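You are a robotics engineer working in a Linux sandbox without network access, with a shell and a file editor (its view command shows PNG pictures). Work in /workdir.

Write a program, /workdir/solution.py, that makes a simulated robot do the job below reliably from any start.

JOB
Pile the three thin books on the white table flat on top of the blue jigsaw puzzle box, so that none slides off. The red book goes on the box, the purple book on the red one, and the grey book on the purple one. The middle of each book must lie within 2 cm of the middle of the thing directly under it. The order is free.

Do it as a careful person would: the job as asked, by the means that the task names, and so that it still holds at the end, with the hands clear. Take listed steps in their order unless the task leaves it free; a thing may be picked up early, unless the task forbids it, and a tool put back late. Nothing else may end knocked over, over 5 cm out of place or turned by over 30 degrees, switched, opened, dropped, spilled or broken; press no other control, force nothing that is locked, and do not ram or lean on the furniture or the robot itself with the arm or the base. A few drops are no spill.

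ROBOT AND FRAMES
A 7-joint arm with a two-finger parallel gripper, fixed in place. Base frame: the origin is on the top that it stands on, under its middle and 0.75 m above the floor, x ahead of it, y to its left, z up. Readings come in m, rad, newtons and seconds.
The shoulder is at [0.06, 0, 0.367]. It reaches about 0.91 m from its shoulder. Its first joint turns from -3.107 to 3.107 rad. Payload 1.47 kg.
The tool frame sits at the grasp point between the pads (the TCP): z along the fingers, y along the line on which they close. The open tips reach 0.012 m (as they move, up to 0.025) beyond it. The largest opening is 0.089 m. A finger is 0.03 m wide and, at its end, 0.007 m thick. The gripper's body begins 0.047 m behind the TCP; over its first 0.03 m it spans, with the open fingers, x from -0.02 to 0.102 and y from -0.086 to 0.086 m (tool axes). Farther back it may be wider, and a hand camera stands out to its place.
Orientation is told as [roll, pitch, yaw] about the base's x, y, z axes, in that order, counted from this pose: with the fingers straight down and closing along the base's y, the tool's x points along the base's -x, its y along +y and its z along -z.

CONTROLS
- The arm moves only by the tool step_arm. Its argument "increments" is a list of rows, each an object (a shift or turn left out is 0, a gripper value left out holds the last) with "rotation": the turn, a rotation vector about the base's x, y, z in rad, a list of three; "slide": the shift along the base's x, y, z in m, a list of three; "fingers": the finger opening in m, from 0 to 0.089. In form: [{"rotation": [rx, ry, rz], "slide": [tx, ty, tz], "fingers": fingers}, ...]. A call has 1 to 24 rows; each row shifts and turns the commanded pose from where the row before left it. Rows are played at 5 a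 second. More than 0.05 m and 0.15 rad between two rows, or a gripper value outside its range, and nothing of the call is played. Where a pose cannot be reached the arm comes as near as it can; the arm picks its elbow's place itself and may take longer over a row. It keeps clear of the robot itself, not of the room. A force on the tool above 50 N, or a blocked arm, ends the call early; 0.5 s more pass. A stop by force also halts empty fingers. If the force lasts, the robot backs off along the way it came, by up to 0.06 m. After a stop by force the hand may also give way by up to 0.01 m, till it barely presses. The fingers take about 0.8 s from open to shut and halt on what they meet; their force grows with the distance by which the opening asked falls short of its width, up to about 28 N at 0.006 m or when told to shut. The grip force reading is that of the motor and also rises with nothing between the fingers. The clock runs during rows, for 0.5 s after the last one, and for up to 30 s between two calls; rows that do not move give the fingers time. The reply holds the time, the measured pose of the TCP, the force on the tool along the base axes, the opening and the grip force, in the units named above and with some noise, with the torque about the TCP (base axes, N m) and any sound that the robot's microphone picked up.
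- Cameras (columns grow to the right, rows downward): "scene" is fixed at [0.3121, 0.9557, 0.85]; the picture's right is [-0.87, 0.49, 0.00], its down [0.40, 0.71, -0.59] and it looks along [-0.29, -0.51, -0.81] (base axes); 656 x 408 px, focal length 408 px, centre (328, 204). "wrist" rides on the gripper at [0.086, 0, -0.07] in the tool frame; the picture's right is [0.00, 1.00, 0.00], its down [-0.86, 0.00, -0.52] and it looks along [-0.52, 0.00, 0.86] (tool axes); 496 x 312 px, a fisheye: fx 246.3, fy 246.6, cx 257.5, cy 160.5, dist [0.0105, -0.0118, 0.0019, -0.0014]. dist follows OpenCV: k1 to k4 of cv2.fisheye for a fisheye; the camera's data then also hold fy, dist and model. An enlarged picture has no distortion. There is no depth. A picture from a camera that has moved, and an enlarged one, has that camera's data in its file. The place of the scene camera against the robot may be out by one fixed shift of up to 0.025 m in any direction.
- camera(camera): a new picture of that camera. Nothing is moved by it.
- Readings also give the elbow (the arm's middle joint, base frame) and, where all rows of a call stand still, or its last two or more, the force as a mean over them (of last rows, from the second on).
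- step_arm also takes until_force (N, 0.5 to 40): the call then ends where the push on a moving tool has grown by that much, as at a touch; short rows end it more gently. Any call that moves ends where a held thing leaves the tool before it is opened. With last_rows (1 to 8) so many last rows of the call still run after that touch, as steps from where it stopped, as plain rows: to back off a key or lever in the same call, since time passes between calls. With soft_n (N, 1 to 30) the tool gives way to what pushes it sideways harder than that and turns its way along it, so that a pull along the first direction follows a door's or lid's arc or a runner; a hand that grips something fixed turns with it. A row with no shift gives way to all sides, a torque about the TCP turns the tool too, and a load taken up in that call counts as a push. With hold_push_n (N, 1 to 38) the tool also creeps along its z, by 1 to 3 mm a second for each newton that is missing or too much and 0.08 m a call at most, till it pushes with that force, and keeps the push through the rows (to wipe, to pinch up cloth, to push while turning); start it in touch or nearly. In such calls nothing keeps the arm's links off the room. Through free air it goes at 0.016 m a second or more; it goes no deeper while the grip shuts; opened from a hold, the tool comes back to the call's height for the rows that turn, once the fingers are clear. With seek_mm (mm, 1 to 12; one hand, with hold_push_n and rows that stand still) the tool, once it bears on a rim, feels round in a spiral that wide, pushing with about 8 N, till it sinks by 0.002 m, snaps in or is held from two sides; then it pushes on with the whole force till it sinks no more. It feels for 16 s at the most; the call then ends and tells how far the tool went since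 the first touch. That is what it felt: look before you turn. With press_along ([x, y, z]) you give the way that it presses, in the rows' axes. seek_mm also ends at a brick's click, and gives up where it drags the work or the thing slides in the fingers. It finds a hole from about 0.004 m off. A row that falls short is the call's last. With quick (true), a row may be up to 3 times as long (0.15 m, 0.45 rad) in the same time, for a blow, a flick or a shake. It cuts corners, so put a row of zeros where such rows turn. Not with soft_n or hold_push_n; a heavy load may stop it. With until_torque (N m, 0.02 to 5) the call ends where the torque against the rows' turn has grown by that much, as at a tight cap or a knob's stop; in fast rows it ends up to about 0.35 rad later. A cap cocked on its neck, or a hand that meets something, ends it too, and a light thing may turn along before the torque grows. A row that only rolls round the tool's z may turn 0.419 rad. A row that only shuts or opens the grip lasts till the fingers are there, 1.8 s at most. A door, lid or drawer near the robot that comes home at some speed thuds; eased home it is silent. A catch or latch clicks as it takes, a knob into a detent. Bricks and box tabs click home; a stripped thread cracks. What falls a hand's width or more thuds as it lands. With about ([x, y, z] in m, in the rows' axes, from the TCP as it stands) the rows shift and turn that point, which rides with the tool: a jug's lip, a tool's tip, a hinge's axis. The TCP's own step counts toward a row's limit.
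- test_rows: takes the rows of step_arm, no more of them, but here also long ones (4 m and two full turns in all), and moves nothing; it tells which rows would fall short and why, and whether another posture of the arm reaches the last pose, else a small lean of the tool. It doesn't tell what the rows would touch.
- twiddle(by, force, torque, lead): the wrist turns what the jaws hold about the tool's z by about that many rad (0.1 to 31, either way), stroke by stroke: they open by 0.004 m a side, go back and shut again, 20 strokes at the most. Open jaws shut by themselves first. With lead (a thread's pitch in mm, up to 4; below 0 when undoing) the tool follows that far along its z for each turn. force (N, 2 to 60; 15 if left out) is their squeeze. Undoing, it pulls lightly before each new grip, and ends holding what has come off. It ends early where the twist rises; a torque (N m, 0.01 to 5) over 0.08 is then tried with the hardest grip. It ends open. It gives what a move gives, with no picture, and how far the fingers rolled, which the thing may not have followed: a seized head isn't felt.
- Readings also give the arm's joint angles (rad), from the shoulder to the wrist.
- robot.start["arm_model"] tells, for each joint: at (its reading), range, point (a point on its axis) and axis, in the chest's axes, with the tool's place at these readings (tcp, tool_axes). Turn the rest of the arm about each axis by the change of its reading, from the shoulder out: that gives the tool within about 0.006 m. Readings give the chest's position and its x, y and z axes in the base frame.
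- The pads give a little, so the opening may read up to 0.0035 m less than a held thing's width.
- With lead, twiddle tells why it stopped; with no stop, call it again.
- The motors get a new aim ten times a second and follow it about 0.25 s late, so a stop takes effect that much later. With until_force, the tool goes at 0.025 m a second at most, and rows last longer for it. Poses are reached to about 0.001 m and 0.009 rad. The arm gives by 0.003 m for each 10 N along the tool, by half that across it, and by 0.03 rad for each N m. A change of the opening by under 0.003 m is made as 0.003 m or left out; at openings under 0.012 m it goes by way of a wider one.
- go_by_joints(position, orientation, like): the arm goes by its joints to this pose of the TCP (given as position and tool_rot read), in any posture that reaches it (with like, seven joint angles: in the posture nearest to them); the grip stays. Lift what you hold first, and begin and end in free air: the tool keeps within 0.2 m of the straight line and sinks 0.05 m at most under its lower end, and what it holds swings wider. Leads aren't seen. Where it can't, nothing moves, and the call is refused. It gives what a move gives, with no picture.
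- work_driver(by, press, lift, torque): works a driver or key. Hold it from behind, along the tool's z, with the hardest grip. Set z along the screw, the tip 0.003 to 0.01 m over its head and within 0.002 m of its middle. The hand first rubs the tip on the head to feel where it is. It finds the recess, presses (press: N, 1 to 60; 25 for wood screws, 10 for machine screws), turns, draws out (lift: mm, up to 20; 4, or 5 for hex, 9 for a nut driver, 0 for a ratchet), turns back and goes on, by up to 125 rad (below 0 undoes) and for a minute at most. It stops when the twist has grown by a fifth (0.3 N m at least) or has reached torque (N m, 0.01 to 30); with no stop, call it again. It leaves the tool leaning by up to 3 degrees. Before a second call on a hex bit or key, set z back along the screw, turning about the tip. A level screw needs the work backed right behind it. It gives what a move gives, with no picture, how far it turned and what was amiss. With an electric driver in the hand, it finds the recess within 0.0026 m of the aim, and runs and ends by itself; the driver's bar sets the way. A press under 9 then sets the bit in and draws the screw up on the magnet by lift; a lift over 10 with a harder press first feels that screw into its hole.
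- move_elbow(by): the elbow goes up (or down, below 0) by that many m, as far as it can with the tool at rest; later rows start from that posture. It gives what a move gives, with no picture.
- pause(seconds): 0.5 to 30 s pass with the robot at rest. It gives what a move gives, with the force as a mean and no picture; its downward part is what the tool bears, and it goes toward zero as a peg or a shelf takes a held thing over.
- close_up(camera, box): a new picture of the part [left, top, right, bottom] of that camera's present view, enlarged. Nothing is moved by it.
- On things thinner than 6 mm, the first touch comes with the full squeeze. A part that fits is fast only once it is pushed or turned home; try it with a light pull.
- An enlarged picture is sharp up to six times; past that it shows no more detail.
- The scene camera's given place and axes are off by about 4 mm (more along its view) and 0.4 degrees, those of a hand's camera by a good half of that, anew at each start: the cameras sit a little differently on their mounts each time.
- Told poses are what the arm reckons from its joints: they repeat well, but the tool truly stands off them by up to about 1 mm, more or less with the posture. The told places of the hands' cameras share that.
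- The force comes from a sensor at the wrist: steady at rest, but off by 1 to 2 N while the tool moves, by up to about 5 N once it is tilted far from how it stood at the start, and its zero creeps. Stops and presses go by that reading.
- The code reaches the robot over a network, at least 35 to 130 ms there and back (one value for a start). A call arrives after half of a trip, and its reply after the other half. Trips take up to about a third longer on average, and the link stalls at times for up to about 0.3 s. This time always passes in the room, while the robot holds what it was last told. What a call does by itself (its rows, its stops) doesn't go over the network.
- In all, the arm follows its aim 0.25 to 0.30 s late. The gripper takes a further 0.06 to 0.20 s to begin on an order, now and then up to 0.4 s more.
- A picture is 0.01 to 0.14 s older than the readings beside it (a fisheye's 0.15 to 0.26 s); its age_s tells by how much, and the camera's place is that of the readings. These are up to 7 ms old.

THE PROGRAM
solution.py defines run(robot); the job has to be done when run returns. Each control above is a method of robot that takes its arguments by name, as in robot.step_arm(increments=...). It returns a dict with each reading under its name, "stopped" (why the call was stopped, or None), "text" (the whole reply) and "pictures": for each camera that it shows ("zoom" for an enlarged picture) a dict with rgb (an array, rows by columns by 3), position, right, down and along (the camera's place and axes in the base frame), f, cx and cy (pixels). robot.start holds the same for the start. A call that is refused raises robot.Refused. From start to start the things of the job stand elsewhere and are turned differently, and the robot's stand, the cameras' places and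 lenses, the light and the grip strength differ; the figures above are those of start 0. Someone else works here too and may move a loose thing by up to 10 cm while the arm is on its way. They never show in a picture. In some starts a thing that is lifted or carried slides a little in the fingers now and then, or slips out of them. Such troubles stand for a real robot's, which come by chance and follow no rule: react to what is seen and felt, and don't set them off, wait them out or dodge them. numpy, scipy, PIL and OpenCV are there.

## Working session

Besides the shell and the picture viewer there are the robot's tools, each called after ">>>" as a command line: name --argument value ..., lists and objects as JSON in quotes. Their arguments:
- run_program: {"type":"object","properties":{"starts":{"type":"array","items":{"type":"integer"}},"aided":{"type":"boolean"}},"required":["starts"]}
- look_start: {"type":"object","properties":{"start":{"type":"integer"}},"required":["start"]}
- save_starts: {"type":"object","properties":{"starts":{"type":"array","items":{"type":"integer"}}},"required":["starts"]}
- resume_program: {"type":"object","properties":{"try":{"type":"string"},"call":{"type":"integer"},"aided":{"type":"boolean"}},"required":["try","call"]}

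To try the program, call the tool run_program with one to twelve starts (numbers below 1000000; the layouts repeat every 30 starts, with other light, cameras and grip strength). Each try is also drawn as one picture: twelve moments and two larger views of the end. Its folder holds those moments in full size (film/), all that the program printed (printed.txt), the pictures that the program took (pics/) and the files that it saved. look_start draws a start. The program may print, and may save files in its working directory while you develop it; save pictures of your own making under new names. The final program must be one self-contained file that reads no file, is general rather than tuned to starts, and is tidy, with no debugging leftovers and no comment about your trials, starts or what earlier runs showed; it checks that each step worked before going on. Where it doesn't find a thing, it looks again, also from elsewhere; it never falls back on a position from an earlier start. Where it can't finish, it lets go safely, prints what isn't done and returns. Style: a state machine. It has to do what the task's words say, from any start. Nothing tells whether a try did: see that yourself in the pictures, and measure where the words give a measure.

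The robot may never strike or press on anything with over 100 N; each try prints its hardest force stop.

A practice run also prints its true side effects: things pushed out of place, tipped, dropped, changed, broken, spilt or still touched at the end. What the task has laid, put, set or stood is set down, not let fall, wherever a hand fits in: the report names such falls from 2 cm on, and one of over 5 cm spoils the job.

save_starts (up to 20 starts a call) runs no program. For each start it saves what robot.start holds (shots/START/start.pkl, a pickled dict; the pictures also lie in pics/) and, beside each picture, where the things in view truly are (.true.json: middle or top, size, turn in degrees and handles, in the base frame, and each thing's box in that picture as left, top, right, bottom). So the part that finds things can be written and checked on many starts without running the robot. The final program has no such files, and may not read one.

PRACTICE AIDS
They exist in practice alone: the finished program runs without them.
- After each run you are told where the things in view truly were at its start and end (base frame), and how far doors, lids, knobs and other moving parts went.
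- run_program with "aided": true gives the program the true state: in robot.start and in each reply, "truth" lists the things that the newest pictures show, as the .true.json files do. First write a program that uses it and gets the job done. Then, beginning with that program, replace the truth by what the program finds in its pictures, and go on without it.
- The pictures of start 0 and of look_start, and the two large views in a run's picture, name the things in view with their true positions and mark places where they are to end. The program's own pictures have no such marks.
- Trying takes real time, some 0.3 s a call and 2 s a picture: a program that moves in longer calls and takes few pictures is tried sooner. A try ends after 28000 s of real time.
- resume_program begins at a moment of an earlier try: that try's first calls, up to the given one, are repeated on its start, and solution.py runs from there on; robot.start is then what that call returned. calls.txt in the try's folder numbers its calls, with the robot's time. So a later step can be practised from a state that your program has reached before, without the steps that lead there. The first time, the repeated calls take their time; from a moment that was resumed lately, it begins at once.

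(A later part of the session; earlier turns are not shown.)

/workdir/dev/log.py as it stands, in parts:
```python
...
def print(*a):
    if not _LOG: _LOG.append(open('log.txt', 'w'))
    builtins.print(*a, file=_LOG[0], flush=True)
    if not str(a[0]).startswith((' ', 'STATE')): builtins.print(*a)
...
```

```bash
cd /workdir && md5sum solution.py dev/solution_clean_a.py && ls runs/032_start273 runs/032_start273/film && for s in 273 275; do echo == $s; cat runs/032_start$s/printed.txt; done; ls runs/032_start273/pics | head -100 | tr '\n' ' '
```

```text
9bc6f28e6672db67e4a342eae4f4c160  solution.py
9bc6f28e6672db67e4a342eae4f4c160  dev/solution_clean_a.py
runs/032_start273:
calls.txt
film
film.png
pics
printed.txt
solution.py

runs/032_start273/film:
00_0s.png
01_30s.png
02_55s.png
03_90s.png
04_114s.png
05_166s.png
06_207s.png
07_262s.png
08_289s.png
09_336s.png
10_376s.png
11_415s.png
== 273
grasp: something has been moved
grasp: the fingers did not shut on the purple book
Done: the three books are piled on the box.
== 275
slide: the fingertips did not meet the red book
Done: the three books are piled on the box.
000_scene.json 000_scene.png 000_wrist.json 000_wrist.png 001_scene.json 001_scene.png 005_wrist.json 005_wrist.png 008_wrist.json 008_wrist.png 012_wrist.json 012_wrist.png 016_wrist.json 016_wrist.png 017_scene.json 017_scene.png 020_wrist.json 020_wrist.png 021_scene.json 021_scene.png 025_wrist.json 025_wrist.png 026_scene.json 026_scene.png 029_wrist.json 029_wrist.png 030_scene.json 030_scene.png 031_scene.json 031_scene.png 035_wrist.json 035_wrist.png 036_scene.json 036_scene.png 041_scene.json 041_scene.png 042_wrist.json 042_wrist.png 049_wrist.json 049_wrist.png 050_scene.json 050_scene.png 060_scene.json 060_scene.png 063_scene.json 063_scene.png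 067_wrist.json 067_wrist.png 072_wrist.json 072_wrist.png 076_wrist.json 076_wrist.png 079_wrist.json 079_wrist.png 080_scene.json 080_scene.png 089_scene.json 089_scene.png 101_scene.json 101_scene.png 106_scene.json 106_scene.png 116_wrist.json 116_wrist.png 121_scene.json 121_scene.png 122_wrist.json 122_wrist.png 129_wrist.json 129_wrist.png 132_wrist.json 132_wrist.png 133_scene.json 133_scene.png 140_scene.json 140_scene.png 141_wrist.json 141_wrist.png 149_wrist.json 149_wrist.png 150_scene.json 150_scene.png 158_scene.json 158_scene.png 163_scene.json 163_scene.png 167_wrist.json 167_wrist.png 171_wrist.json 171_wrist.png 174_wrist.json 174_wrist.png 177_wrist.json 177_wrist.png 178_scene.json 178_scene.png 186_scene.json 186_scene.png 187_wrist.json 187_wrist.png 
```

View /workdir/runs/032_start273/film.png

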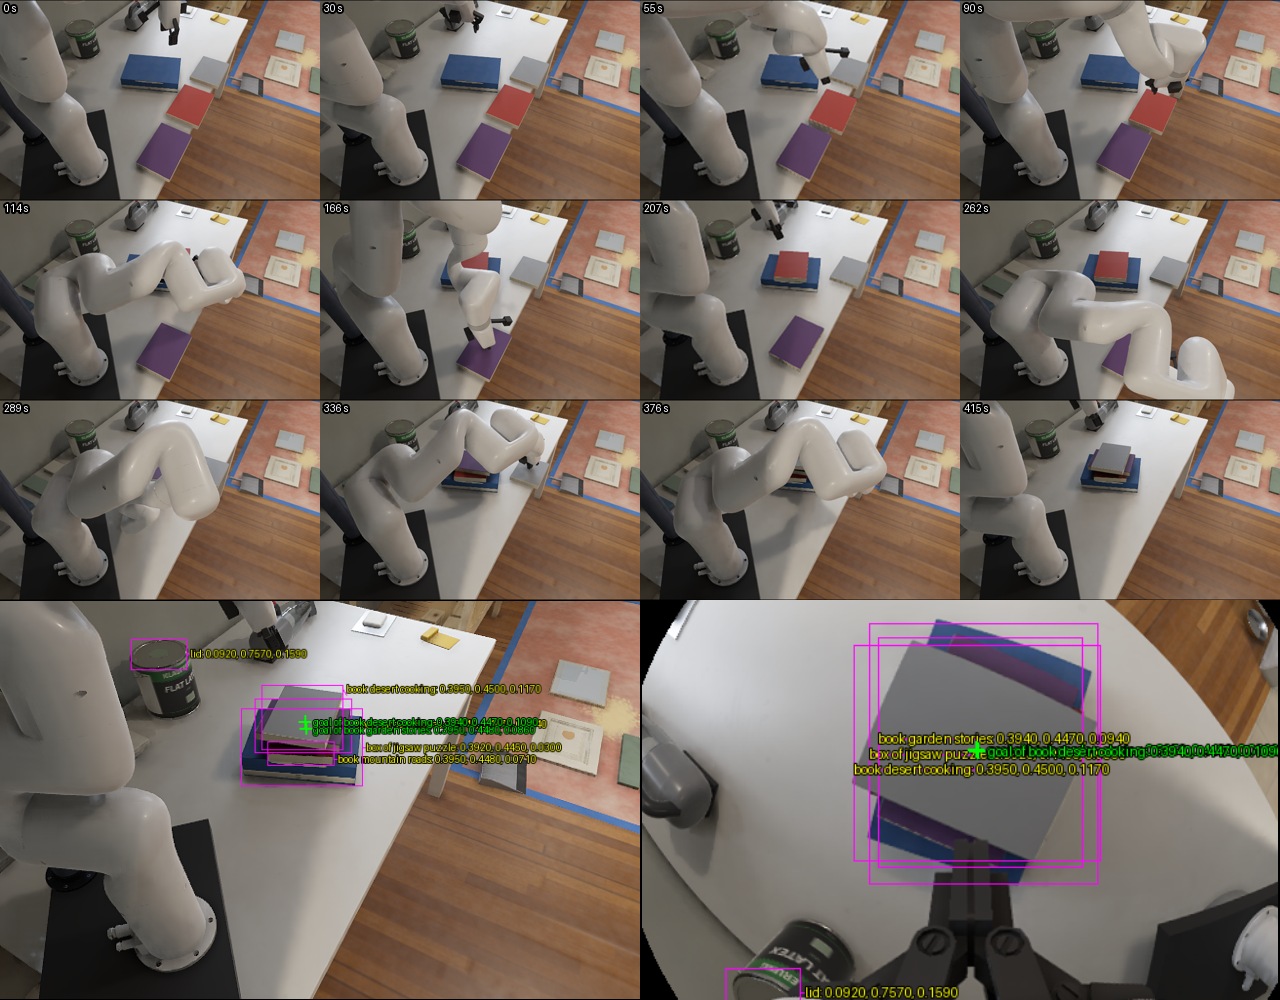

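```bash
cd /workdir && python3 - <<'EOF'
import numpy as np
R={266:[(0.31,0.386),(0.309,0.388),(0.311,0.387),(0.314,0.386)],
267:[(0.327,0.59),(0.327,0.593),(0.326,0.592),(0.326,0.593)],
268:[(0.325,0.642),(0.331,0.641),(0.332,0.644),(0.334,0.642)],
269:[(0.296,0.467),(0.299,0.465),(0.301,0.466),(0.302,0.467)],
270:[(-0.019,0.687),(-0.015,0.686),(-0.015,0.686),(-0.014,0.683)],
271:[(0.011,0.375),(0.011,0.376),(0.011,0.381),(0.012,0.381)],
272:[(0.228,0.407),(0.229,0.408),(0.231,0.409),(0.229,0.409)],
273:[(0.392,0.445),(0.395,0.448),(0.394,0.447),(0.395,0.45)],
274:[(0.553,-0.26),(0.555,-0.261),(0.555,-0.259),(0.551,-0.264)],
275:[(0.032,0.669),(0.033,0.668),(0.025,0.669),(0.028,0.667)],
276:[(0.387,0.546),(0.389,0.54),(0.39,0.541),(0.393,0.54)],
277:[(0.232,0.318),(0.236,0.322),(0.236,0.32),(0.239,0.321)]}
for k,v in R.items(): print(k, np.round(1000*np.linalg.norm(np.diff(np.array(v),axis=0),axis=1),1))
EOF
sed -n 25,60p runs/032_start275/calls.txt | tr '\n' ';'; echo; ls runs/032_start275/pics | grep png | head -30 | tr '\n' ' '; echo; sed -n 130,180p runs/032_start273/calls.txt | tr '\n' ';'
```

```text
266 [2.2 2.2 3.2]
267 [3.  1.4 1. ]
268 [6.1 3.2 2.8]
269 [3.6 2.2 1.4]
270 [4.1 0.  3.2]
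271 [1. 5. 1.]
272 [1.4 2.2 2. ]
273 [4.2 1.4 3.2]
274 [2.2 2.  6.4]
275 [1.4 8.1 3.6]
276 [6.3 1.4 3.2]
277 [5.7 2.  3.2]
25 34.5 s camera;26 36.0 s camera;27 36.5 s camera;28 38.8 s go_by_joints;29 39.9 s pause;30 40.0 s camera;31 40.1 s camera;32 43.8 s go_by_joints;33 45.6 s step_arm;34 49.2 s step_arm;35 50.7 s step_arm;36 50.8 s camera;37 54.1 s go_by_joints;38 56.2 s go_by_joints;39 57.3 s pause;40 57.4 s camera;41 60.0 s go_by_joints;42 61.7 s go_by_joints;43 62.8 s pause;44 62.9 s camera;45 65.1 s go_by_joints;46 66.2 s pause;47 66.3 s camera;48 69.1 s go_by_joints;49 70.2 s pause;50 70.3 s camera;51 70.4 s camera;52 74.7 s go_by_joints;53 75.5 s step_arm;54 79.1 s step_arm;55 79.1 s camera;56 79.3 s camera;57 83.1 s step_arm;58 83.9 s step_arm;59 85.3 s step_arm;60 88.1 s go_by_joints;
000_scene.png 000_wrist.png 001_scene.png 005_wrist.png 008_wrist.png 012_wrist.png 016_wrist.png 017_scene.png 020_wrist.png 021_scene.png 025_wrist.png 026_scene.png 029_wrist.png 030_scene.png 031_scene.png 034_wrist.png 035_scene.png 042_scene.png 047_wrist.png 052_wrist.png 055_wrist.png 059_wrist.png 060_scene.png 065_scene.png 066_wrist.png 073_wrist.png 074_scene.png 082_scene.png 095_scene.png 103_scene.png 
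130 175.4 s camera;131 175.5 s camera;132 180.3 s step_arm;133 182.0 s go_by_joints;134 183.7 s go_by_joints;135 185.3 s step_arm;136 187.9 s step_arm;137 188.9 s pause;138 188.9 s camera;139 190.5 s step_arm;140 191.9 s step_arm;141 193.3 s step_arm;142 195.5 s step_arm;143 195.6 s camera;144 198.3 s go_by_joints;145 201.6 s go_by_joints;146 202.7 s pause;147 202.7 s camera;148 205.5 s go_by_joints;149 206.6 s pause;150 206.6 s camera;151 208.8 s go_by_joints;152 209.9 s pause;153 209.9 s camera;154 212.3 s go_by_joints;155 213.3 s pause;156 213.3 s camera;157 213.4 s camera;158 220.3 s go_by_joints;159 222.5 s go_by_joints;160 224.6 s go_by_joints;161 226.7 s go_by_joints;162 228.1 s step_arm;163 231.6 s step_arm;164 231.7 s camera;165 231.8 s camera;166 234.6 s step_arm;167 235.4 s step_arm;168 237.7 s step_arm;169 240.2 s go_by_joints;170 242.5 s go_by_joints;171 244.8 s go_by_joints;172 245.9 s pause;173 245.9 s camera;174 246.1 s camera;175 250.9 s step_arm;176 253.8 s go_by_joints;177 256.6 s go_by_joints;178 258.2 s step_arm;179 261.0 s step_arm;180 262.0 s pause;
```

View /workdir/runs/032_start275/film.png

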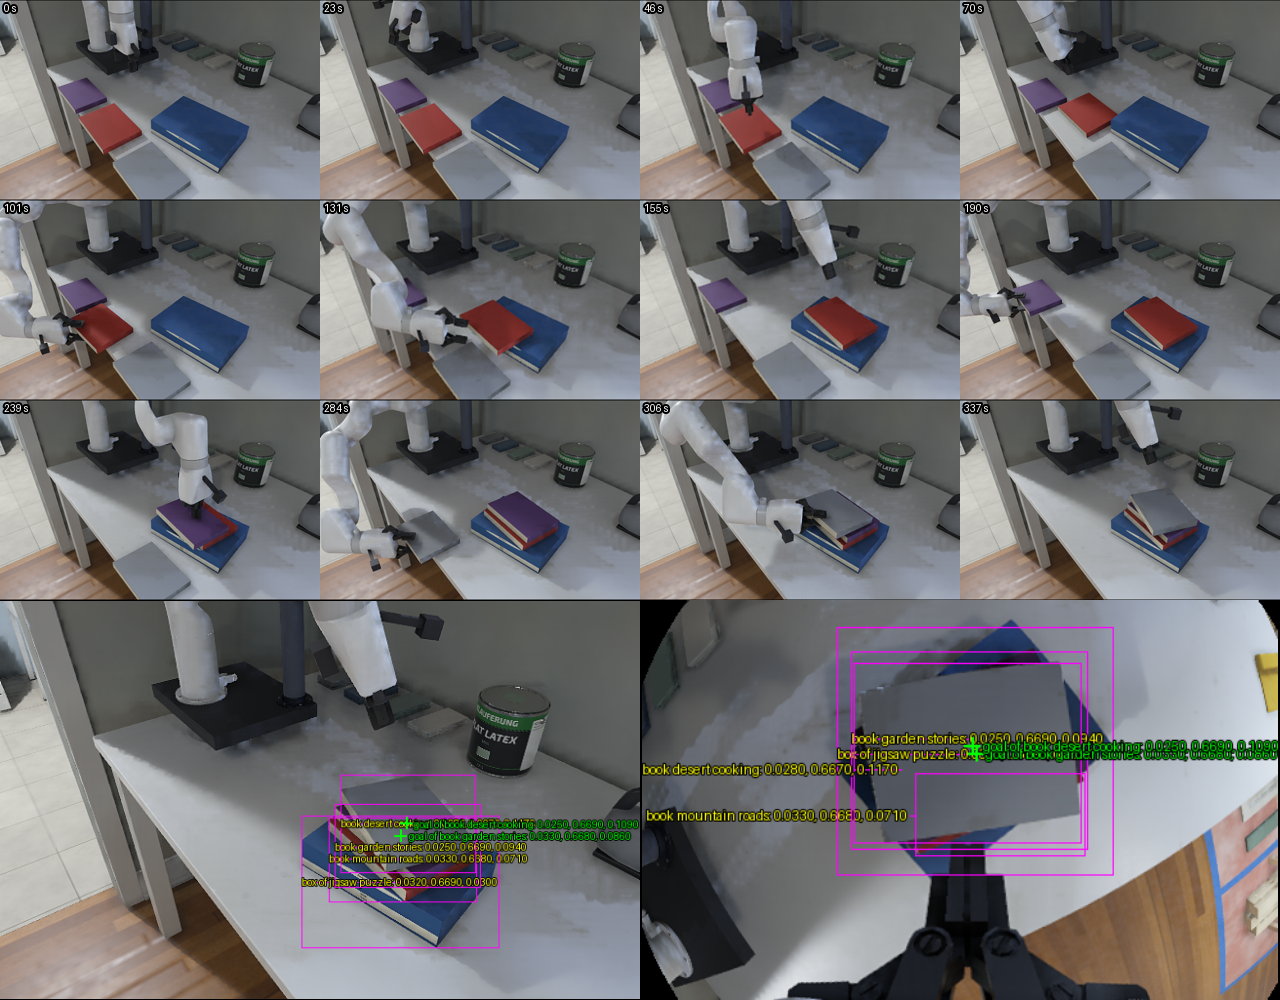

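>>> run_program --starts '[278,279,280,281,282,283,284,285,286,287,288,289]'

```text
start 278: the program ran to its end; ended at 376 s after 241 calls; force stops 0; side effects: none; picture: runs/033_start278/film.png
truly, at the start (base frame, m): book mountain roads middle [0.502, 0.205, 0.012], turned 135.0 degrees; box of jigsaw puzzle middle [0.302, 0.51, 0.03], turned -56.0 degrees; book garden stories middle [0.325, 0.028, 0.012], turned 135.0 degrees; book desert cooking middle [0.682, 0.386, 0.011], turned 135.0 degrees
truly, at the end (base frame, m): book mountain roads middle [0.303, 0.509, 0.071], turned -64.0 degrees; box of jigsaw puzzle middle [0.302, 0.511, 0.03], turned -56.0 degrees; book garden stories middle [0.301, 0.511, 0.094], turned -143.0 degrees; book desert cooking middle [0.303, 0.512, 0.117], turned -144.0 degrees; lid middle [0.092, 0.757, 0.159], turned 45.0 degrees; paint can middle [0.092, 0.757, 0.079], turned 45.0 degrees
Done: the three books are piled on the box.

start 279: the program ran to its end; ended at 364 s after 252 calls; force stops 0; side effects: none; picture: runs/033_start279/film.png
truly, at the start (base frame, m): book mountain roads middle [0.502, 0.205, 0.012], turned 135.0 degrees; box of jigsaw puzzle middle [0.25, 0.566, 0.03], turned 54.0 degrees; book garden stories middle [0.325, 0.028, 0.012], turned 135.0 degrees; book desert cooking middle [0.682, 0.385, 0.011], turned 135.0 degrees
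truly, at the end (base frame, m): book mountain roads middle [0.252, 0.568, 0.071], turned -10.0 degrees; box of jigsaw puzzle middle [0.25, 0.566, 0.03], turned 54.0 degrees; book garden stories middle [0.251, 0.568, 0.094], turned -99.0 degrees; book desert cooking middle [0.249, 0.568, 0.117], turned -99.0 degrees; lid middle [0.092, 0.757, 0.159], turned 45.0 degrees; paint can middle [0.092, 0.757, 0.079], turned 45.0 degrees
truly, parts that move: hand vacuum power button slides from 0 (shut) to 2 (open) mm: -0 at the start, -0 to -0 on the way, -0 at the end
slide: something has been moved
Done: the three books are piled on the box.

start 280: the program ran to its end; ended at 353 s after 252 calls; force stops 0; side effects: none; picture: runs/033_start280/film.png
truly, at the start (base frame, m): book mountain roads middle [0.467, 0.17, 0.012], turned 135.0 degrees; box of jigsaw puzzle middle [0.298, 0.514, 0.03], turned -137.0 degrees; book garden stories middle [0.29, -0.007, 0.012], turned 135.0 degrees; book desert cooking middle [0.647, 0.35, 0.011], turned 135.0 degrees
truly, at the end (base frame, m): book mountain roads middle [0.301, 0.515, 0.071], turned -108.0 degrees; box of jigsaw puzzle middle [0.297, 0.515, 0.03], turned -137.0 degrees; book garden stories middle [0.303, 0.516, 0.094], turned -140.0 degrees; book desert cooking middle [0.301, 0.518, 0.117], turned -140.0 degrees; lid middle [0.056, 0.721, 0.159], turned 45.0 degrees; paint can middle [0.056, 0.721, 0.079], turned 45.0 degrees
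truly, parts that move: hand vacuum power button slides from 0 (shut) to 2 (open) mm: -0 at the start, -0 to -0 on the way, -0 at the end
slide: the fingertips did not meet the red book
Done: the three books are piled on the box.

start 281: the program ran to its end; ended at 331 s after 238 calls; force stops 0; side effects: none; picture: runs/033_start281/film.png
truly, at the start (base frame, m): book mountain roads middle [0.55, 0.06, 0.012], turned -90.0 degrees; box of jigsaw puzzle middle [0.461, -0.35, 0.03], turned -40.0 degrees; book garden stories middle [0.8, 0.06, 0.012], turned -90.0 degrees; book desert cooking middle [0.295, 0.06, 0.011], turned -90.0 degrees
truly, at the end (base frame, m): book mountain roads middle [0.463, -0.354, 0.071], turned 12.0 degrees; box of jigsaw puzzle middle [0.461, -0.35, 0.03], turned -40.0 degrees; book garden stories middle [0.463, -0.353, 0.094], turned -18.0 degrees; book desert cooking middle [0.46, -0.355, 0.117], turned -19.0 degrees; lid middle [0.45, -0.62, 0.159], turned 180.0 degrees; paint can middle [0.45, -0.62, 0.079], turned 180.0 degrees
truly, parts that move: hand vacuum power button slides from 0 (shut) to 2 (open) mm: -0 at the start, -0 to -0 on the way, -0 at the end
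Done: the three books are piled on the box.

start 282: the program ran to its end; ended at 347 s after 224 calls; force stops 0; side effects: none; picture: runs/033_start282/film.png
truly, at the start (base frame, m): book mountain roads middle [0.467, 0.17, 0.012], turned 135.0 degrees; box of jigsaw puzzle middle [0.213, 0.366, 0.03], turned 126.0 degrees; book garden stories middle [0.29, -0.007, 0.012], turned 135.0 degrees; book desert cooking middle [0.647, 0.35, 0.011], turned 135.0 degrees
truly, at the end (base frame, m): book mountain roads middle [0.216, 0.366, 0.071], turned 152.0 degrees; box of jigsaw puzzle middle [0.213, 0.366, 0.03], turned 126.0 degrees; book garden stories middle [0.216, 0.368, 0.094], turned -146.0 degrees; book desert cooking middle [0.216, 0.369, 0.117], turned -146.0 degrees; lid middle [0.056, 0.721, 0.159], turned 45.0 degrees; white sample tile middle [-0.092, 0.587, 0.02], turned -48.0 degrees
Done: the three books are piled on the box.

start 283: the program ran to its end; ended at 405 s after 264 calls; force stops 0; side effects: none; picture: runs/033_start283/film.png
truly, at the start (base frame, m): book mountain roads middle [0.467, 0.17, 0.012], turned 135.0 degrees; box of jigsaw puzzle middle [0.249, 0.509, 0.03], turned 166.0 degrees; book garden stories middle [0.29, -0.007, 0.012], turned 135.0 degrees; book desert cooking middle [0.647, 0.35, 0.011], turned 135.0 degrees; lid middle [0.056, 0.721, 0.159], turned 45.0 degrees; white sample tile middle [-0.092, 0.587, 0.02], turned -48.0 degrees; white sample tile middle [-0.092, 0.587, 0.012], turned -47.0 degrees; white sample tile middle [-0.092, 0.587, 0.004], turned -42.0 degrees; paint can middle [0.056, 0.721, 0.079], turned 45.0 degrees; green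 sample tile middle [-0.184, 0.495, 0.02], turned -47.0 degrees; green sample tile middle [-0.184, 0.495, 0.012], turned -42.0 degrees; green sample tile middle [-0.184, 0.495, 0.004], turned -47.0 degrees
truly, at the end (base frame, m): book mountain roads middle [0.247, 0.512, 0.071], turned -130.0 degrees; box of jigsaw puzzle middle [0.248, 0.509, 0.03], turned 166.0 degrees; book garden stories middle [0.248, 0.513, 0.094], turned -152.0 degrees; book desert cooking middle [0.25, 0.513, 0.117], turned -152.0 degrees; lid middle [0.056, 0.721, 0.159], turned 45.0 degrees; paint can middle [0.056, 0.721, 0.079], turned 45.0 degrees
truly, parts that move: hand vacuum power button slides from 0 (shut) to 2 (open) mm: -0 at the start, -0 to -0 on the way, -0 at the end
slide: the fingertips did not meet the red book
Done: the three books are piled on the box.

start 284: the program ran to its end; ended at 367 s after 249 calls; force stops 0; side effects: none; picture: runs/033_start284/film.png
truly, at the start (base frame, m): book mountain roads middle [0.502, 0.205, 0.012], turned 135.0 degrees; box of jigsaw puzzle middle [0.228, 0.296, 0.03], turned 152.0 degrees; book garden stories middle [0.325, 0.028, 0.012], turned 135.0 degrees; book desert cooking middle [0.682, 0.386, 0.011], turned 135.0 degrees; lid middle [0.092, 0.757, 0.159], turned 45.0 degrees; paint can middle [0.092, 0.757, 0.079], turned 45.0 degrees; white sample tile middle [-0.057, 0.622, 0.02], turned -48.0 degrees; white sample tile middle [-0.057, 0.622, 0.012], turned -47.0 degrees; white sample tile middle [-0.057, 0.622, 0.004], turned -42.0 degrees; green sample tile middle [-0.149, 0.53, 0.02], turned -47.0 degrees; green sample tile middle [-0.149, 0.53, 0.004], turned -47.0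 degrees
truly, at the end (base frame, m): book mountain roads middle [0.229, 0.295, 0.071], turned -168.0 degrees; box of jigsaw puzzle middle [0.228, 0.296, 0.03], turned 152.0 degrees; book garden stories middle [0.226, 0.297, 0.094], turned -170.0 degrees; book desert cooking middle [0.23, 0.293, 0.117], turned -170.0 degrees
Done: the three books are piled on the box.

start 285: the program ran to its end; ended at 354 s after 233 calls; force stops 0; side effects: none; picture: runs/033_start285/film.png
truly, at the start (base frame, m): book mountain roads middle [0.467, 0.24, 0.012], turned 135.0 degrees; box of jigsaw puzzle middle [0.14, 0.491, 0.03], turned 134.0 degrees; book garden stories middle [0.29, 0.064, 0.012], turned 135.0 degrees; book desert cooking middle [0.647, 0.421, 0.011], turned 135.0 degrees
truly, at the end (base frame, m): book mountain roads middle [0.144, 0.494, 0.071], turned -130.0 degrees; box of jigsaw puzzle middle [0.14, 0.491, 0.03], turned 134.0 degrees; book garden stories middle [0.146, 0.496, 0.094], turned -127.0 degrees; book desert cooking middle [0.146, 0.497, 0.117], turned -127.0 degrees; lid middle [0.057, 0.792, 0.159], turned 45.0 degrees; white sample tile middle [-0.092, 0.658, 0.02], turned -48.0 degrees; white sample tile middle [-0.092, 0.658, 0.012], turned -47.0 degrees; paint can middle [0.057, 0.792, 0.079], turned 45.0 degrees; white sample tile middle [-0.092, 0.658, 0.004], turned -42.0 degrees
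Done: the three books are piled on the box.

start 286: the program ran to its end; ended at 386 s after 270 calls; force stops 0; side effects: none; picture: runs/033_start286/film.png
truly, at the start (base frame, m): book mountain roads middle [0.467, 0.17, 0.012], turned 135.0 degrees; box of jigsaw puzzle middle [0.373, 0.477, 0.03], turned 68.0 degrees; book garden stories middle [0.29, -0.007, 0.012], turned 135.0 degrees; book desert cooking middle [0.647, 0.35, 0.011], turned 135.0 degrees
truly, at the end (base frame, m): book mountain roads middle [0.383, 0.48, 0.071], turned 113.0 degrees; box of jigsaw puzzle middle [0.372, 0.477, 0.03], turned 68.0 degrees; book garden stories middle [0.382, 0.477, 0.094], turned -121.0 degrees; book desert cooking middle [0.384, 0.477, 0.117], turned -121.0 degrees; lid middle [0.056, 0.721, 0.159], turned 45.0 degrees
Done: the three books are piled on the box.

start 287: the program ran to its end; ended at 358 s after 252 calls; force stops 0; side effects: none; picture: runs/033_start287/film.png
truly, at the start (base frame, m): book mountain roads middle [0.55, 0.16, 0.012], turned -90.0 degrees; box of jigsaw puzzle middle [0.264, -0.181, 0.03], turned -116.0 degrees; book garden stories middle [0.8, 0.16, 0.012], turned -90.0 degrees; book desert cooking middle [0.295, 0.16, 0.011], turned -90.0 degrees; lid middle [0.45, -0.52, 0.159], turned 180.0 degrees; paint can middle [0.45, -0.52, 0.079], turned 180.0 degrees
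truly, at the end (base frame, m): book mountain roads middle [0.269, -0.183, 0.071], turned -3.0 degrees; box of jigsaw puzzle middle [0.264, -0.181, 0.03], turned -116.0 degrees; book garden stories middle [0.268, -0.183, 0.094], turned -125.0 degrees; book desert cooking middle [0.267, -0.184, 0.117], turned -125.0 degrees; hand vacuum power button middle [0.049, -0.423, 0.152], slid to -0.0 (shut 0.0, open 0.002); lid middle [0.45, -0.52, 0.159], turned 180.0 degrees
truly, parts that move: hand vacuum power button slides from 0 (shut) to 2 (open) mm: -0 at the start, -0 to -0 on the way, -0 at the end
Done: the three books are piled on the box.

start 288: the program ran to its end; ended at 342 s after 235 calls; force stops 0; side effects: none; picture: runs/033_start288/film.png
truly, at the start (base frame, m): book mountain roads middle [0.55, 0.16, 0.012], turned -90.0 degrees; box of jigsaw puzzle middle [0.399, -0.241, 0.03], turned -114.0 degrees; book garden stories middle [0.8, 0.16, 0.012], turned -90.0 degrees; book desert cooking middle [0.295, 0.16, 0.011], turned -90.0 degrees; lid middle [0.45, -0.52, 0.159], turned 180.0 degrees
truly, at the end (base frame, m): book mountain roads middle [0.405, -0.239, 0.071], turned 157.0 degrees; box of jigsaw puzzle middle [0.399, -0.241, 0.03], turned -114.0 degrees; book garden stories middle [0.412, -0.243, 0.094], turned 161.0 degrees; book desert cooking middle [0.412, -0.242, 0.117], turned 161.0 degrees; lid middle [0.45, -0.52, 0.159], turned 180.0 degrees; paint can middle [0.45, -0.52, 0.079], turned 180.0 degrees
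truly, parts that move: hand vacuum power button slides from 0 (shut) to 2 (open) mm: -0 at the start, -0 to -0 on the way, -0 at the end
Done: the three books are piled on the box.

start 289: the program ran to its end; ended at 416 s after 274 calls; force stops 0; side effects: none; picture: runs/033_start289/film.png
truly, at the start (base frame, m): book mountain roads middle [0.467, 0.17, 0.012], turned 135.0 degrees; box of jigsaw puzzle middle [0.405, 0.561, 0.03], turned -13.0 degrees; book garden stories middle [0.29, -0.007, 0.012], turned 135.0 degrees; book desert cooking middle [0.647, 0.35, 0.011], turned 135.0 degrees; lid middle [0.056, 0.721, 0.159], turned 45.0 degrees; paint can middle [0.056, 0.721, 0.079], turned 45.0 degrees; white sample tile middle [-0.092, 0.587, 0.02], turned -48.0 degrees
truly, at the end (base frame, m): book mountain roads middle [0.407, 0.56, 0.071], turned -82.0 degrees; box of jigsaw puzzle middle [0.405, 0.561, 0.03], turned -13.0 degrees; book garden stories middle [0.406, 0.561, 0.094], turned 169.0 degrees; book desert cooking middle [0.406, 0.566, 0.117], turned 169.0 degrees; hand vacuum power button middle [0.408, 0.936, 0.152], slid to -0.0 (shut 0.0, open 0.002)
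truly, parts that move: hand vacuum power button slides from 0 (shut) to 2 (open) mm: -0 at the start, -0 to -0 on the way, -0 at the end
slide: something has been moved
Done: the three books are piled on the box.
```

```bash
cd /workdir && md5sum solution.py dev/solution_clean_a.py runs/033_start289/solution.py && python3 - <<'EOF'
import numpy as np
R={278:[(0.302,0.511),(0.303,0.509),(0.301,0.511),(0.303,0.512)],
279:[(0.25,0.566),(0.252,0.568),(0.251,0.568),(0.249,0.568)],
280:[(0.297,0.515),(0.301,0.515),(0.303,0.516),(0.301,0.518)],
281:[(0.461,-0.35),(0.463,-0.354),(0.463,-0.353),(0.46,-0.355)],
282:[(0.213,0.366),(0.216,0.366),(0.216,0.368),(0.216,0.369)],
283:[(0.248,0.509),(0.247,0.512),(0.248,0.513),(0.25,0.513)],
284:[(0.228,0.296),(0.229,0.295),(0.226,0.297),(0.23,0.293)],
285:[(0.14,0.491),(0.144,0.494),(0.146,0.496),(0.146,0.497)],
286:[(0.372,0.477),(0.383,0.48),(0.382,0.477),(0.384,0.477)],
287:[(0.264,-0.181),(0.269,-0.183),(0.268,-0.183),(0.267,-0.184)],
288:[(0.399,-0.241),(0.405,-0.239),(0.412,-0.243),(0.412,-0.242)],
289:[(0.405,0.561),(0.407,0.56),(0.406,0.561),(0.406,0.566)]}
for k,v in R.items(): print(k, np.round(1000*np.linalg.norm(np.diff(np.array(v),axis=0),axis=1),1))
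EOF
```

```text
9bc6f28e6672db67e4a342eae4f4c160  solution.py
9bc6f28e6672db67e4a342eae4f4c160  dev/solution_clean_a.py
9bc6f28e6672db67e4a342eae4f4c160  runs/033_start289/solution.py
278 [2.2 2.8 2.2]
279 [2.8 1.  2. ]
280 [4.  2.2 2.8]
281 [4.5 1.  3.6]
282 [3. 2. 1.]
283 [3.2 1.4 2. ]
284 [1.4 3.6 5.7]
285 [5.  2.8 1. ]
286 [11.4  3.2  2. ]
287 [5.4 1.  1.4]
288 [6.3 8.1 1. ]
289 [2.2 1.4 5. ]
```

>>> run_program --starts '[290,291,292,293,294,295]'

```text
start 290: the program ran to its end; ended at 446 s after 284 calls; force stops 0; side effects: none; picture: runs/034_start290/film.png
truly, at the start (base frame, m): book mountain roads middle [0.502, 0.205, 0.012], turned 135.0 degrees; box of jigsaw puzzle middle [0.466, 0.557, 0.03], turned -80.0 degrees; book garden stories middle [0.325, 0.028, 0.012], turned 135.0 degrees; book desert cooking middle [0.682, 0.386, 0.011], turned 135.0 degrees
truly, at the end (base frame, m): book mountain roads middle [0.468, 0.554, 0.071], turned 166.0 degrees; box of jigsaw puzzle middle [0.466, 0.557, 0.03], turned -80.0 degrees; book garden stories middle [0.469, 0.553, 0.094], turned -179.0 degrees; book desert cooking middle [0.474, 0.553, 0.117], turned 180.0 degrees; lid middle [0.092, 0.757, 0.159], turned 45.0 degrees; hand vacuum power button middle [0.444, 0.972, 0.152], slid to -0.0 (shut 0.0, open 0.002)
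truly, parts that move: hand vacuum power button slides from 0 (shut) to 2 (open) mm: -0 at the start, -0 to -0 on the way, -0 at the end
slide: something has been moved
lay: go_by_joints was refused: it found no way there; nothing moved
Done: the three books are piled on the box.

start 291: the program ran to its end; ended at 417 s after 282 calls; force stops 0; side effects: none; picture: runs/034_start291/film.png
truly, at the start (base frame, m): book mountain roads middle [0.467, 0.241, 0.012], turned 135.0 degrees; box of jigsaw puzzle middle [0.163, 0.349, 0.03], turned 50.0 degrees; book garden stories middle [0.29, 0.064, 0.012], turned 135.0 degrees; book desert cooking middle [0.647, 0.421, 0.011], turned 135.0 degrees
truly, at the end (base frame, m): book mountain roads middle [0.165, 0.354, 0.071], turned 172.0 degrees; box of jigsaw puzzle middle [0.163, 0.349, 0.03], turned 50.0 degrees; book garden stories middle [0.168, 0.355, 0.094], turned -105.0 degrees; book desert cooking middle [0.168, 0.355, 0.117], turned -106.0 degrees
grasp: something has been moved
Done: the three books are piled on the box.

start 292: the program ran to its end; ended at 353 s after 248 calls; force stops 0; side effects: none; picture: runs/034_start292/film.png
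truly, at the start (base frame, m): book mountain roads middle [0.502, 0.205, 0.012], turned 135.0 degrees; box of jigsaw puzzle middle [0.396, 0.619, 0.03], turned -38.0 degrees; book garden stories middle [0.325, 0.028, 0.012], turned 135.0 degrees; book desert cooking middle [0.682, 0.385, 0.011], turned 135.0 degrees
truly, at the end (base frame, m): book mountain roads middle [0.392, 0.62, 0.071], turned -31.0 degrees; box of jigsaw puzzle middle [0.396, 0.62, 0.03], turned -38.0 degrees; book garden stories middle [0.387, 0.622, 0.094], turned 165.0 degrees; book desert cooking middle [0.389, 0.623, 0.117], turned 165.0 degrees; lid middle [0.092, 0.757, 0.159], turned 45.0 degrees; paint can middle [0.092, 0.757, 0.079], turned 45.0 degrees; hand vacuum power button middle [0.444, 0.972, 0.152], slid to -0.0 (shut 0.0, open 0.002)
truly, parts that move: hand vacuum power button slides from 0 (shut) to 2 (open) mm: -0 at the start, -0 to -0 on the way, -0 at the end
Done: the three books are piled on the box.

start 293: the program ran to its end; ended at 434 s after 295 calls; force stops 0; side effects: none; picture: runs/034_start293/film.png
truly, at the start (base frame, m): book mountain roads middle [0.467, 0.241, 0.012], turned 135.0 degrees; box of jigsaw puzzle middle [0.472, 0.663, 0.03], turned 157.0 degrees; book garden stories middle [0.29, 0.064, 0.012], turned 135.0 degrees; book desert cooking middle [0.647, 0.421, 0.011], turned 135.0 degrees
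truly, at the end (base frame, m): book mountain roads middle [0.476, 0.661, 0.071], turned -74.0 degrees; box of jigsaw puzzle middle [0.472, 0.664, 0.03], turned 157.0 degrees; book garden stories middle [0.473, 0.665, 0.094], turned 154.0 degrees; book desert cooking middle [0.474, 0.665, 0.117], turned 154.0 degrees; hand vacuum power button middle [0.408, 1.007, 0.152], slid to -0.0 (shut 0.0, open 0.002)
truly, parts that move: hand vacuum power button slides from 0 (shut) to 2 (open) mm: -0 at the start, -0 to -0 on the way, -0 at the end
carry: the purple book is not between the fingers
Done: the three books are piled on the box.

start 294: the program ran to its end; ended at 288 s after 220 calls; force stops 0; side effects: none; picture: runs/034_start294/film.png
truly, at the start (base frame, m): book mountain roads middle [0.502, 0.205, 0.012], turned 135.0 degrees; box of jigsaw puzzle middle [0.324, 0.323, 0.03], turned -131.0 degrees; book garden stories middle [0.325, 0.028, 0.012], turned 135.0 degrees; book desert cooking middle [0.682, 0.386, 0.011], turned 135.0 degrees
truly, at the end (base frame, m): book mountain roads middle [0.327, 0.323, 0.071], turned 95.0 degrees; box of jigsaw puzzle middle [0.324, 0.323, 0.03], turned -131.0 degrees; book garden stories middle [0.325, 0.32, 0.094], turned -150.0 degrees; book desert cooking middle [0.327, 0.32, 0.117], turned -150.0 degrees
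Done: the three books are piled on the box.

start 295: the program ran to its end; ended at 306 s after 222 calls; force stops 0; side effects: none; picture: runs/034_start295/film.png
truly, at the start (base frame, m): book mountain roads middle [0.502, 0.205, 0.012], turned 135.0 degrees; box of jigsaw puzzle middle [0.263, 0.376, 0.03], turned 67.0 degrees; book garden stories middle [0.325, 0.028, 0.012], turned 135.0 degrees; book desert cooking middle [0.682, 0.386, 0.011], turned 135.0 degrees; lid middle [0.092, 0.757, 0.159], turned 45.0 degrees; white sample tile middle [-0.057, 0.622, 0.02], turned -48.0 degrees; white sample tile middle [-0.057, 0.622, 0.012], turned -47.0 degrees; white sample tile middle [-0.057, 0.622, 0.004], turned -42.0 degrees; paint can middle [0.092, 0.757, 0.079], turned 45.0 degrees
truly, at the end (base frame, m): book mountain roads middle [0.266, 0.376, 0.071], turned 97.0 degrees; box of jigsaw puzzle middle [0.263, 0.376, 0.03], turned 67.0 degrees; book garden stories middle [0.267, 0.373, 0.094], turned -111.0 degrees; book desert cooking middle [0.265, 0.373, 0.117], turned -111.0 degrees; lid middle [0.092, 0.757, 0.159], turned 45.0 degrees
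Done: the three books are piled on the box.
```

View /workdir/runs/034_start293/film.png

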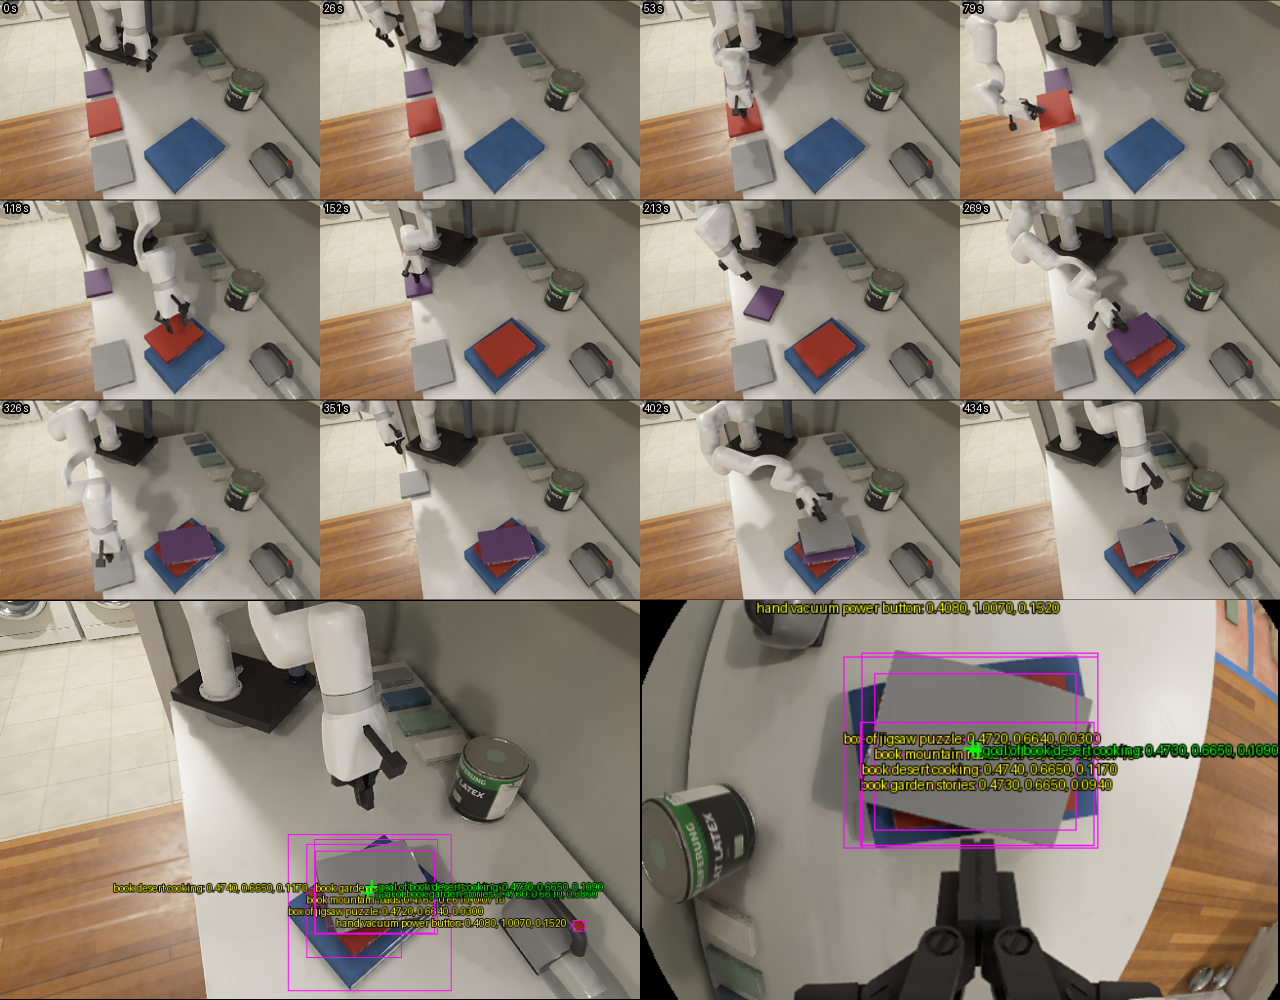

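View /workdir/runs/034_start290/film.png

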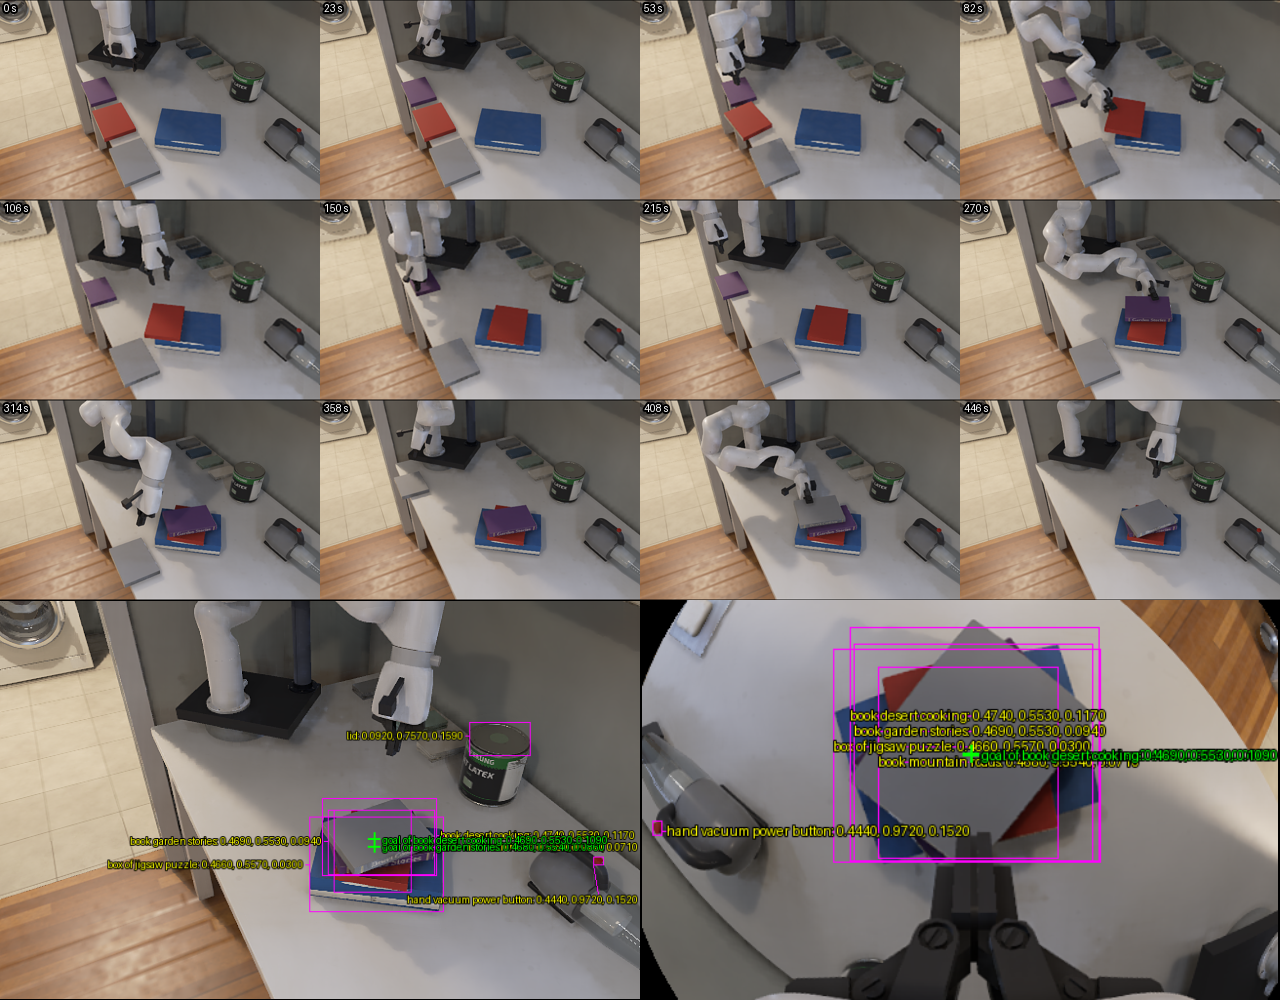

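```bash
cd /workdir && sed -n 135,185p runs/034_start293/calls.txt | tr '\n' ';'; echo; ls runs/034_start293/pics | grep png | tr '\n' ' '; echo; grep -c . runs/03[234]_start*/printed.txt | grep -v ":1$"; cat runs/03[234]_start*/printed.txt | sort | uniq -c
```

```text
135 192.4 s step_arm;136 193.6 s go_by_joints;137 195.3 s go_by_joints;138 196.5 s go_by_joints;139 197.6 s pause;140 197.6 s camera;141 197.7 s camera;142 199.4 s go_by_joints;143 201.7 s go_by_joints;144 202.8 s pause;145 202.9 s camera;146 205.1 s go_by_joints;147 206.5 s go_by_joints;148 207.6 s pause;149 207.7 s camera;150 210.2 s go_by_joints;151 211.8 s go_by_joints;152 212.9 s pause;153 213.0 s camera;154 213.2 s camera;155 217.0 s go_by_joints;156 218.6 s step_arm;157 222.3 s step_arm;158 222.3 s camera;159 222.5 s camera;160 226.9 s step_arm;161 227.7 s step_arm;162 229.2 s step_arm;163 232.1 s go_by_joints;164 233.2 s pause;165 233.2 s camera;166 233.3 s camera;167 235.0 s step_arm;168 236.4 s go_by_joints;169 237.9 s go_by_joints;170 239.5 s step_arm;171 242.3 s step_arm;172 243.3 s pause;173 243.4 s camera;174 244.9 s step_arm;175 246.1 s step_arm;176 247.2 s pause;177 249.0 s step_arm;178 250.6 s step_arm;179 251.7 s go_by_joints;180 253.3 s step_arm;181 255.0 s step_arm;182 256.1 s go_by_joints;183 257.8 s step_arm;184 259.4 s step_arm;185 261.0 s step_arm;
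000_scene.png 000_wrist.png 001_scene.png 005_wrist.png 008_wrist.png 012_wrist.png 016_wrist.png 017_scene.png 021_wrist.png 022_scene.png 027_wrist.png 028_scene.png 031_wrist.png 032_scene.png 033_scene.png 036_wrist.png 037_scene.png 042_scene.png 043_wrist.png 050_wrist.png 051_scene.png 061_scene.png 079_scene.png 085_scene.png 099_wrist.png 104_scene.png 105_wrist.png 112_wrist.png 117_wrist.png 118_scene.png 127_scene.png 128_wrist.png 137_wrist.png 138_scene.png 146_scene.png 162_wrist.png 163_scene.png 167_wrist.png 171_wrist.png 176_wrist.png 177_scene.png 181_scene.png 182_wrist.png 188_wrist.png 189_scene.png 196_scene.png 212_scene.png 217_scene.png 230_wrist.png 234_scene.png 235_wrist.png 241_wrist.png 244_wrist.png 245_scene.png 250_scene.png 251_wrist.png 261_wrist.png 262_scene.png 270_scene.png 293_scene.png 298_scene.png 310_wrist.png 315_scene.png 316_wrist.png 321_wrist.png 324_wrist.png 
runs/032_start272/printed.txt:2
runs/032_start273/printed.txt:3
runs/032_start275/printed.txt:2
runs/032_start277/printed.txt:2
runs/033_start279/printed.txt:2
runs/033_start280/printed.txt:2
runs/033_start283/printed.txt:2
runs/033_start289/printed.txt:2
runs/034_start290/printed.txt:3
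runs/034_start291/printed.txt:2
runs/034_start293/printed.txt:2
     30 Done: the three books are piled on the box.
      1 carry: the purple book is not between the fingers
      3 grasp: something has been moved
      1 grasp: the fingers did not shut on the purple book
      1 lay: go_by_joints was refused: it found no way there; nothing moved
      4 slide: something has been moved
      3 slide: the fingertips did not meet the red book
```

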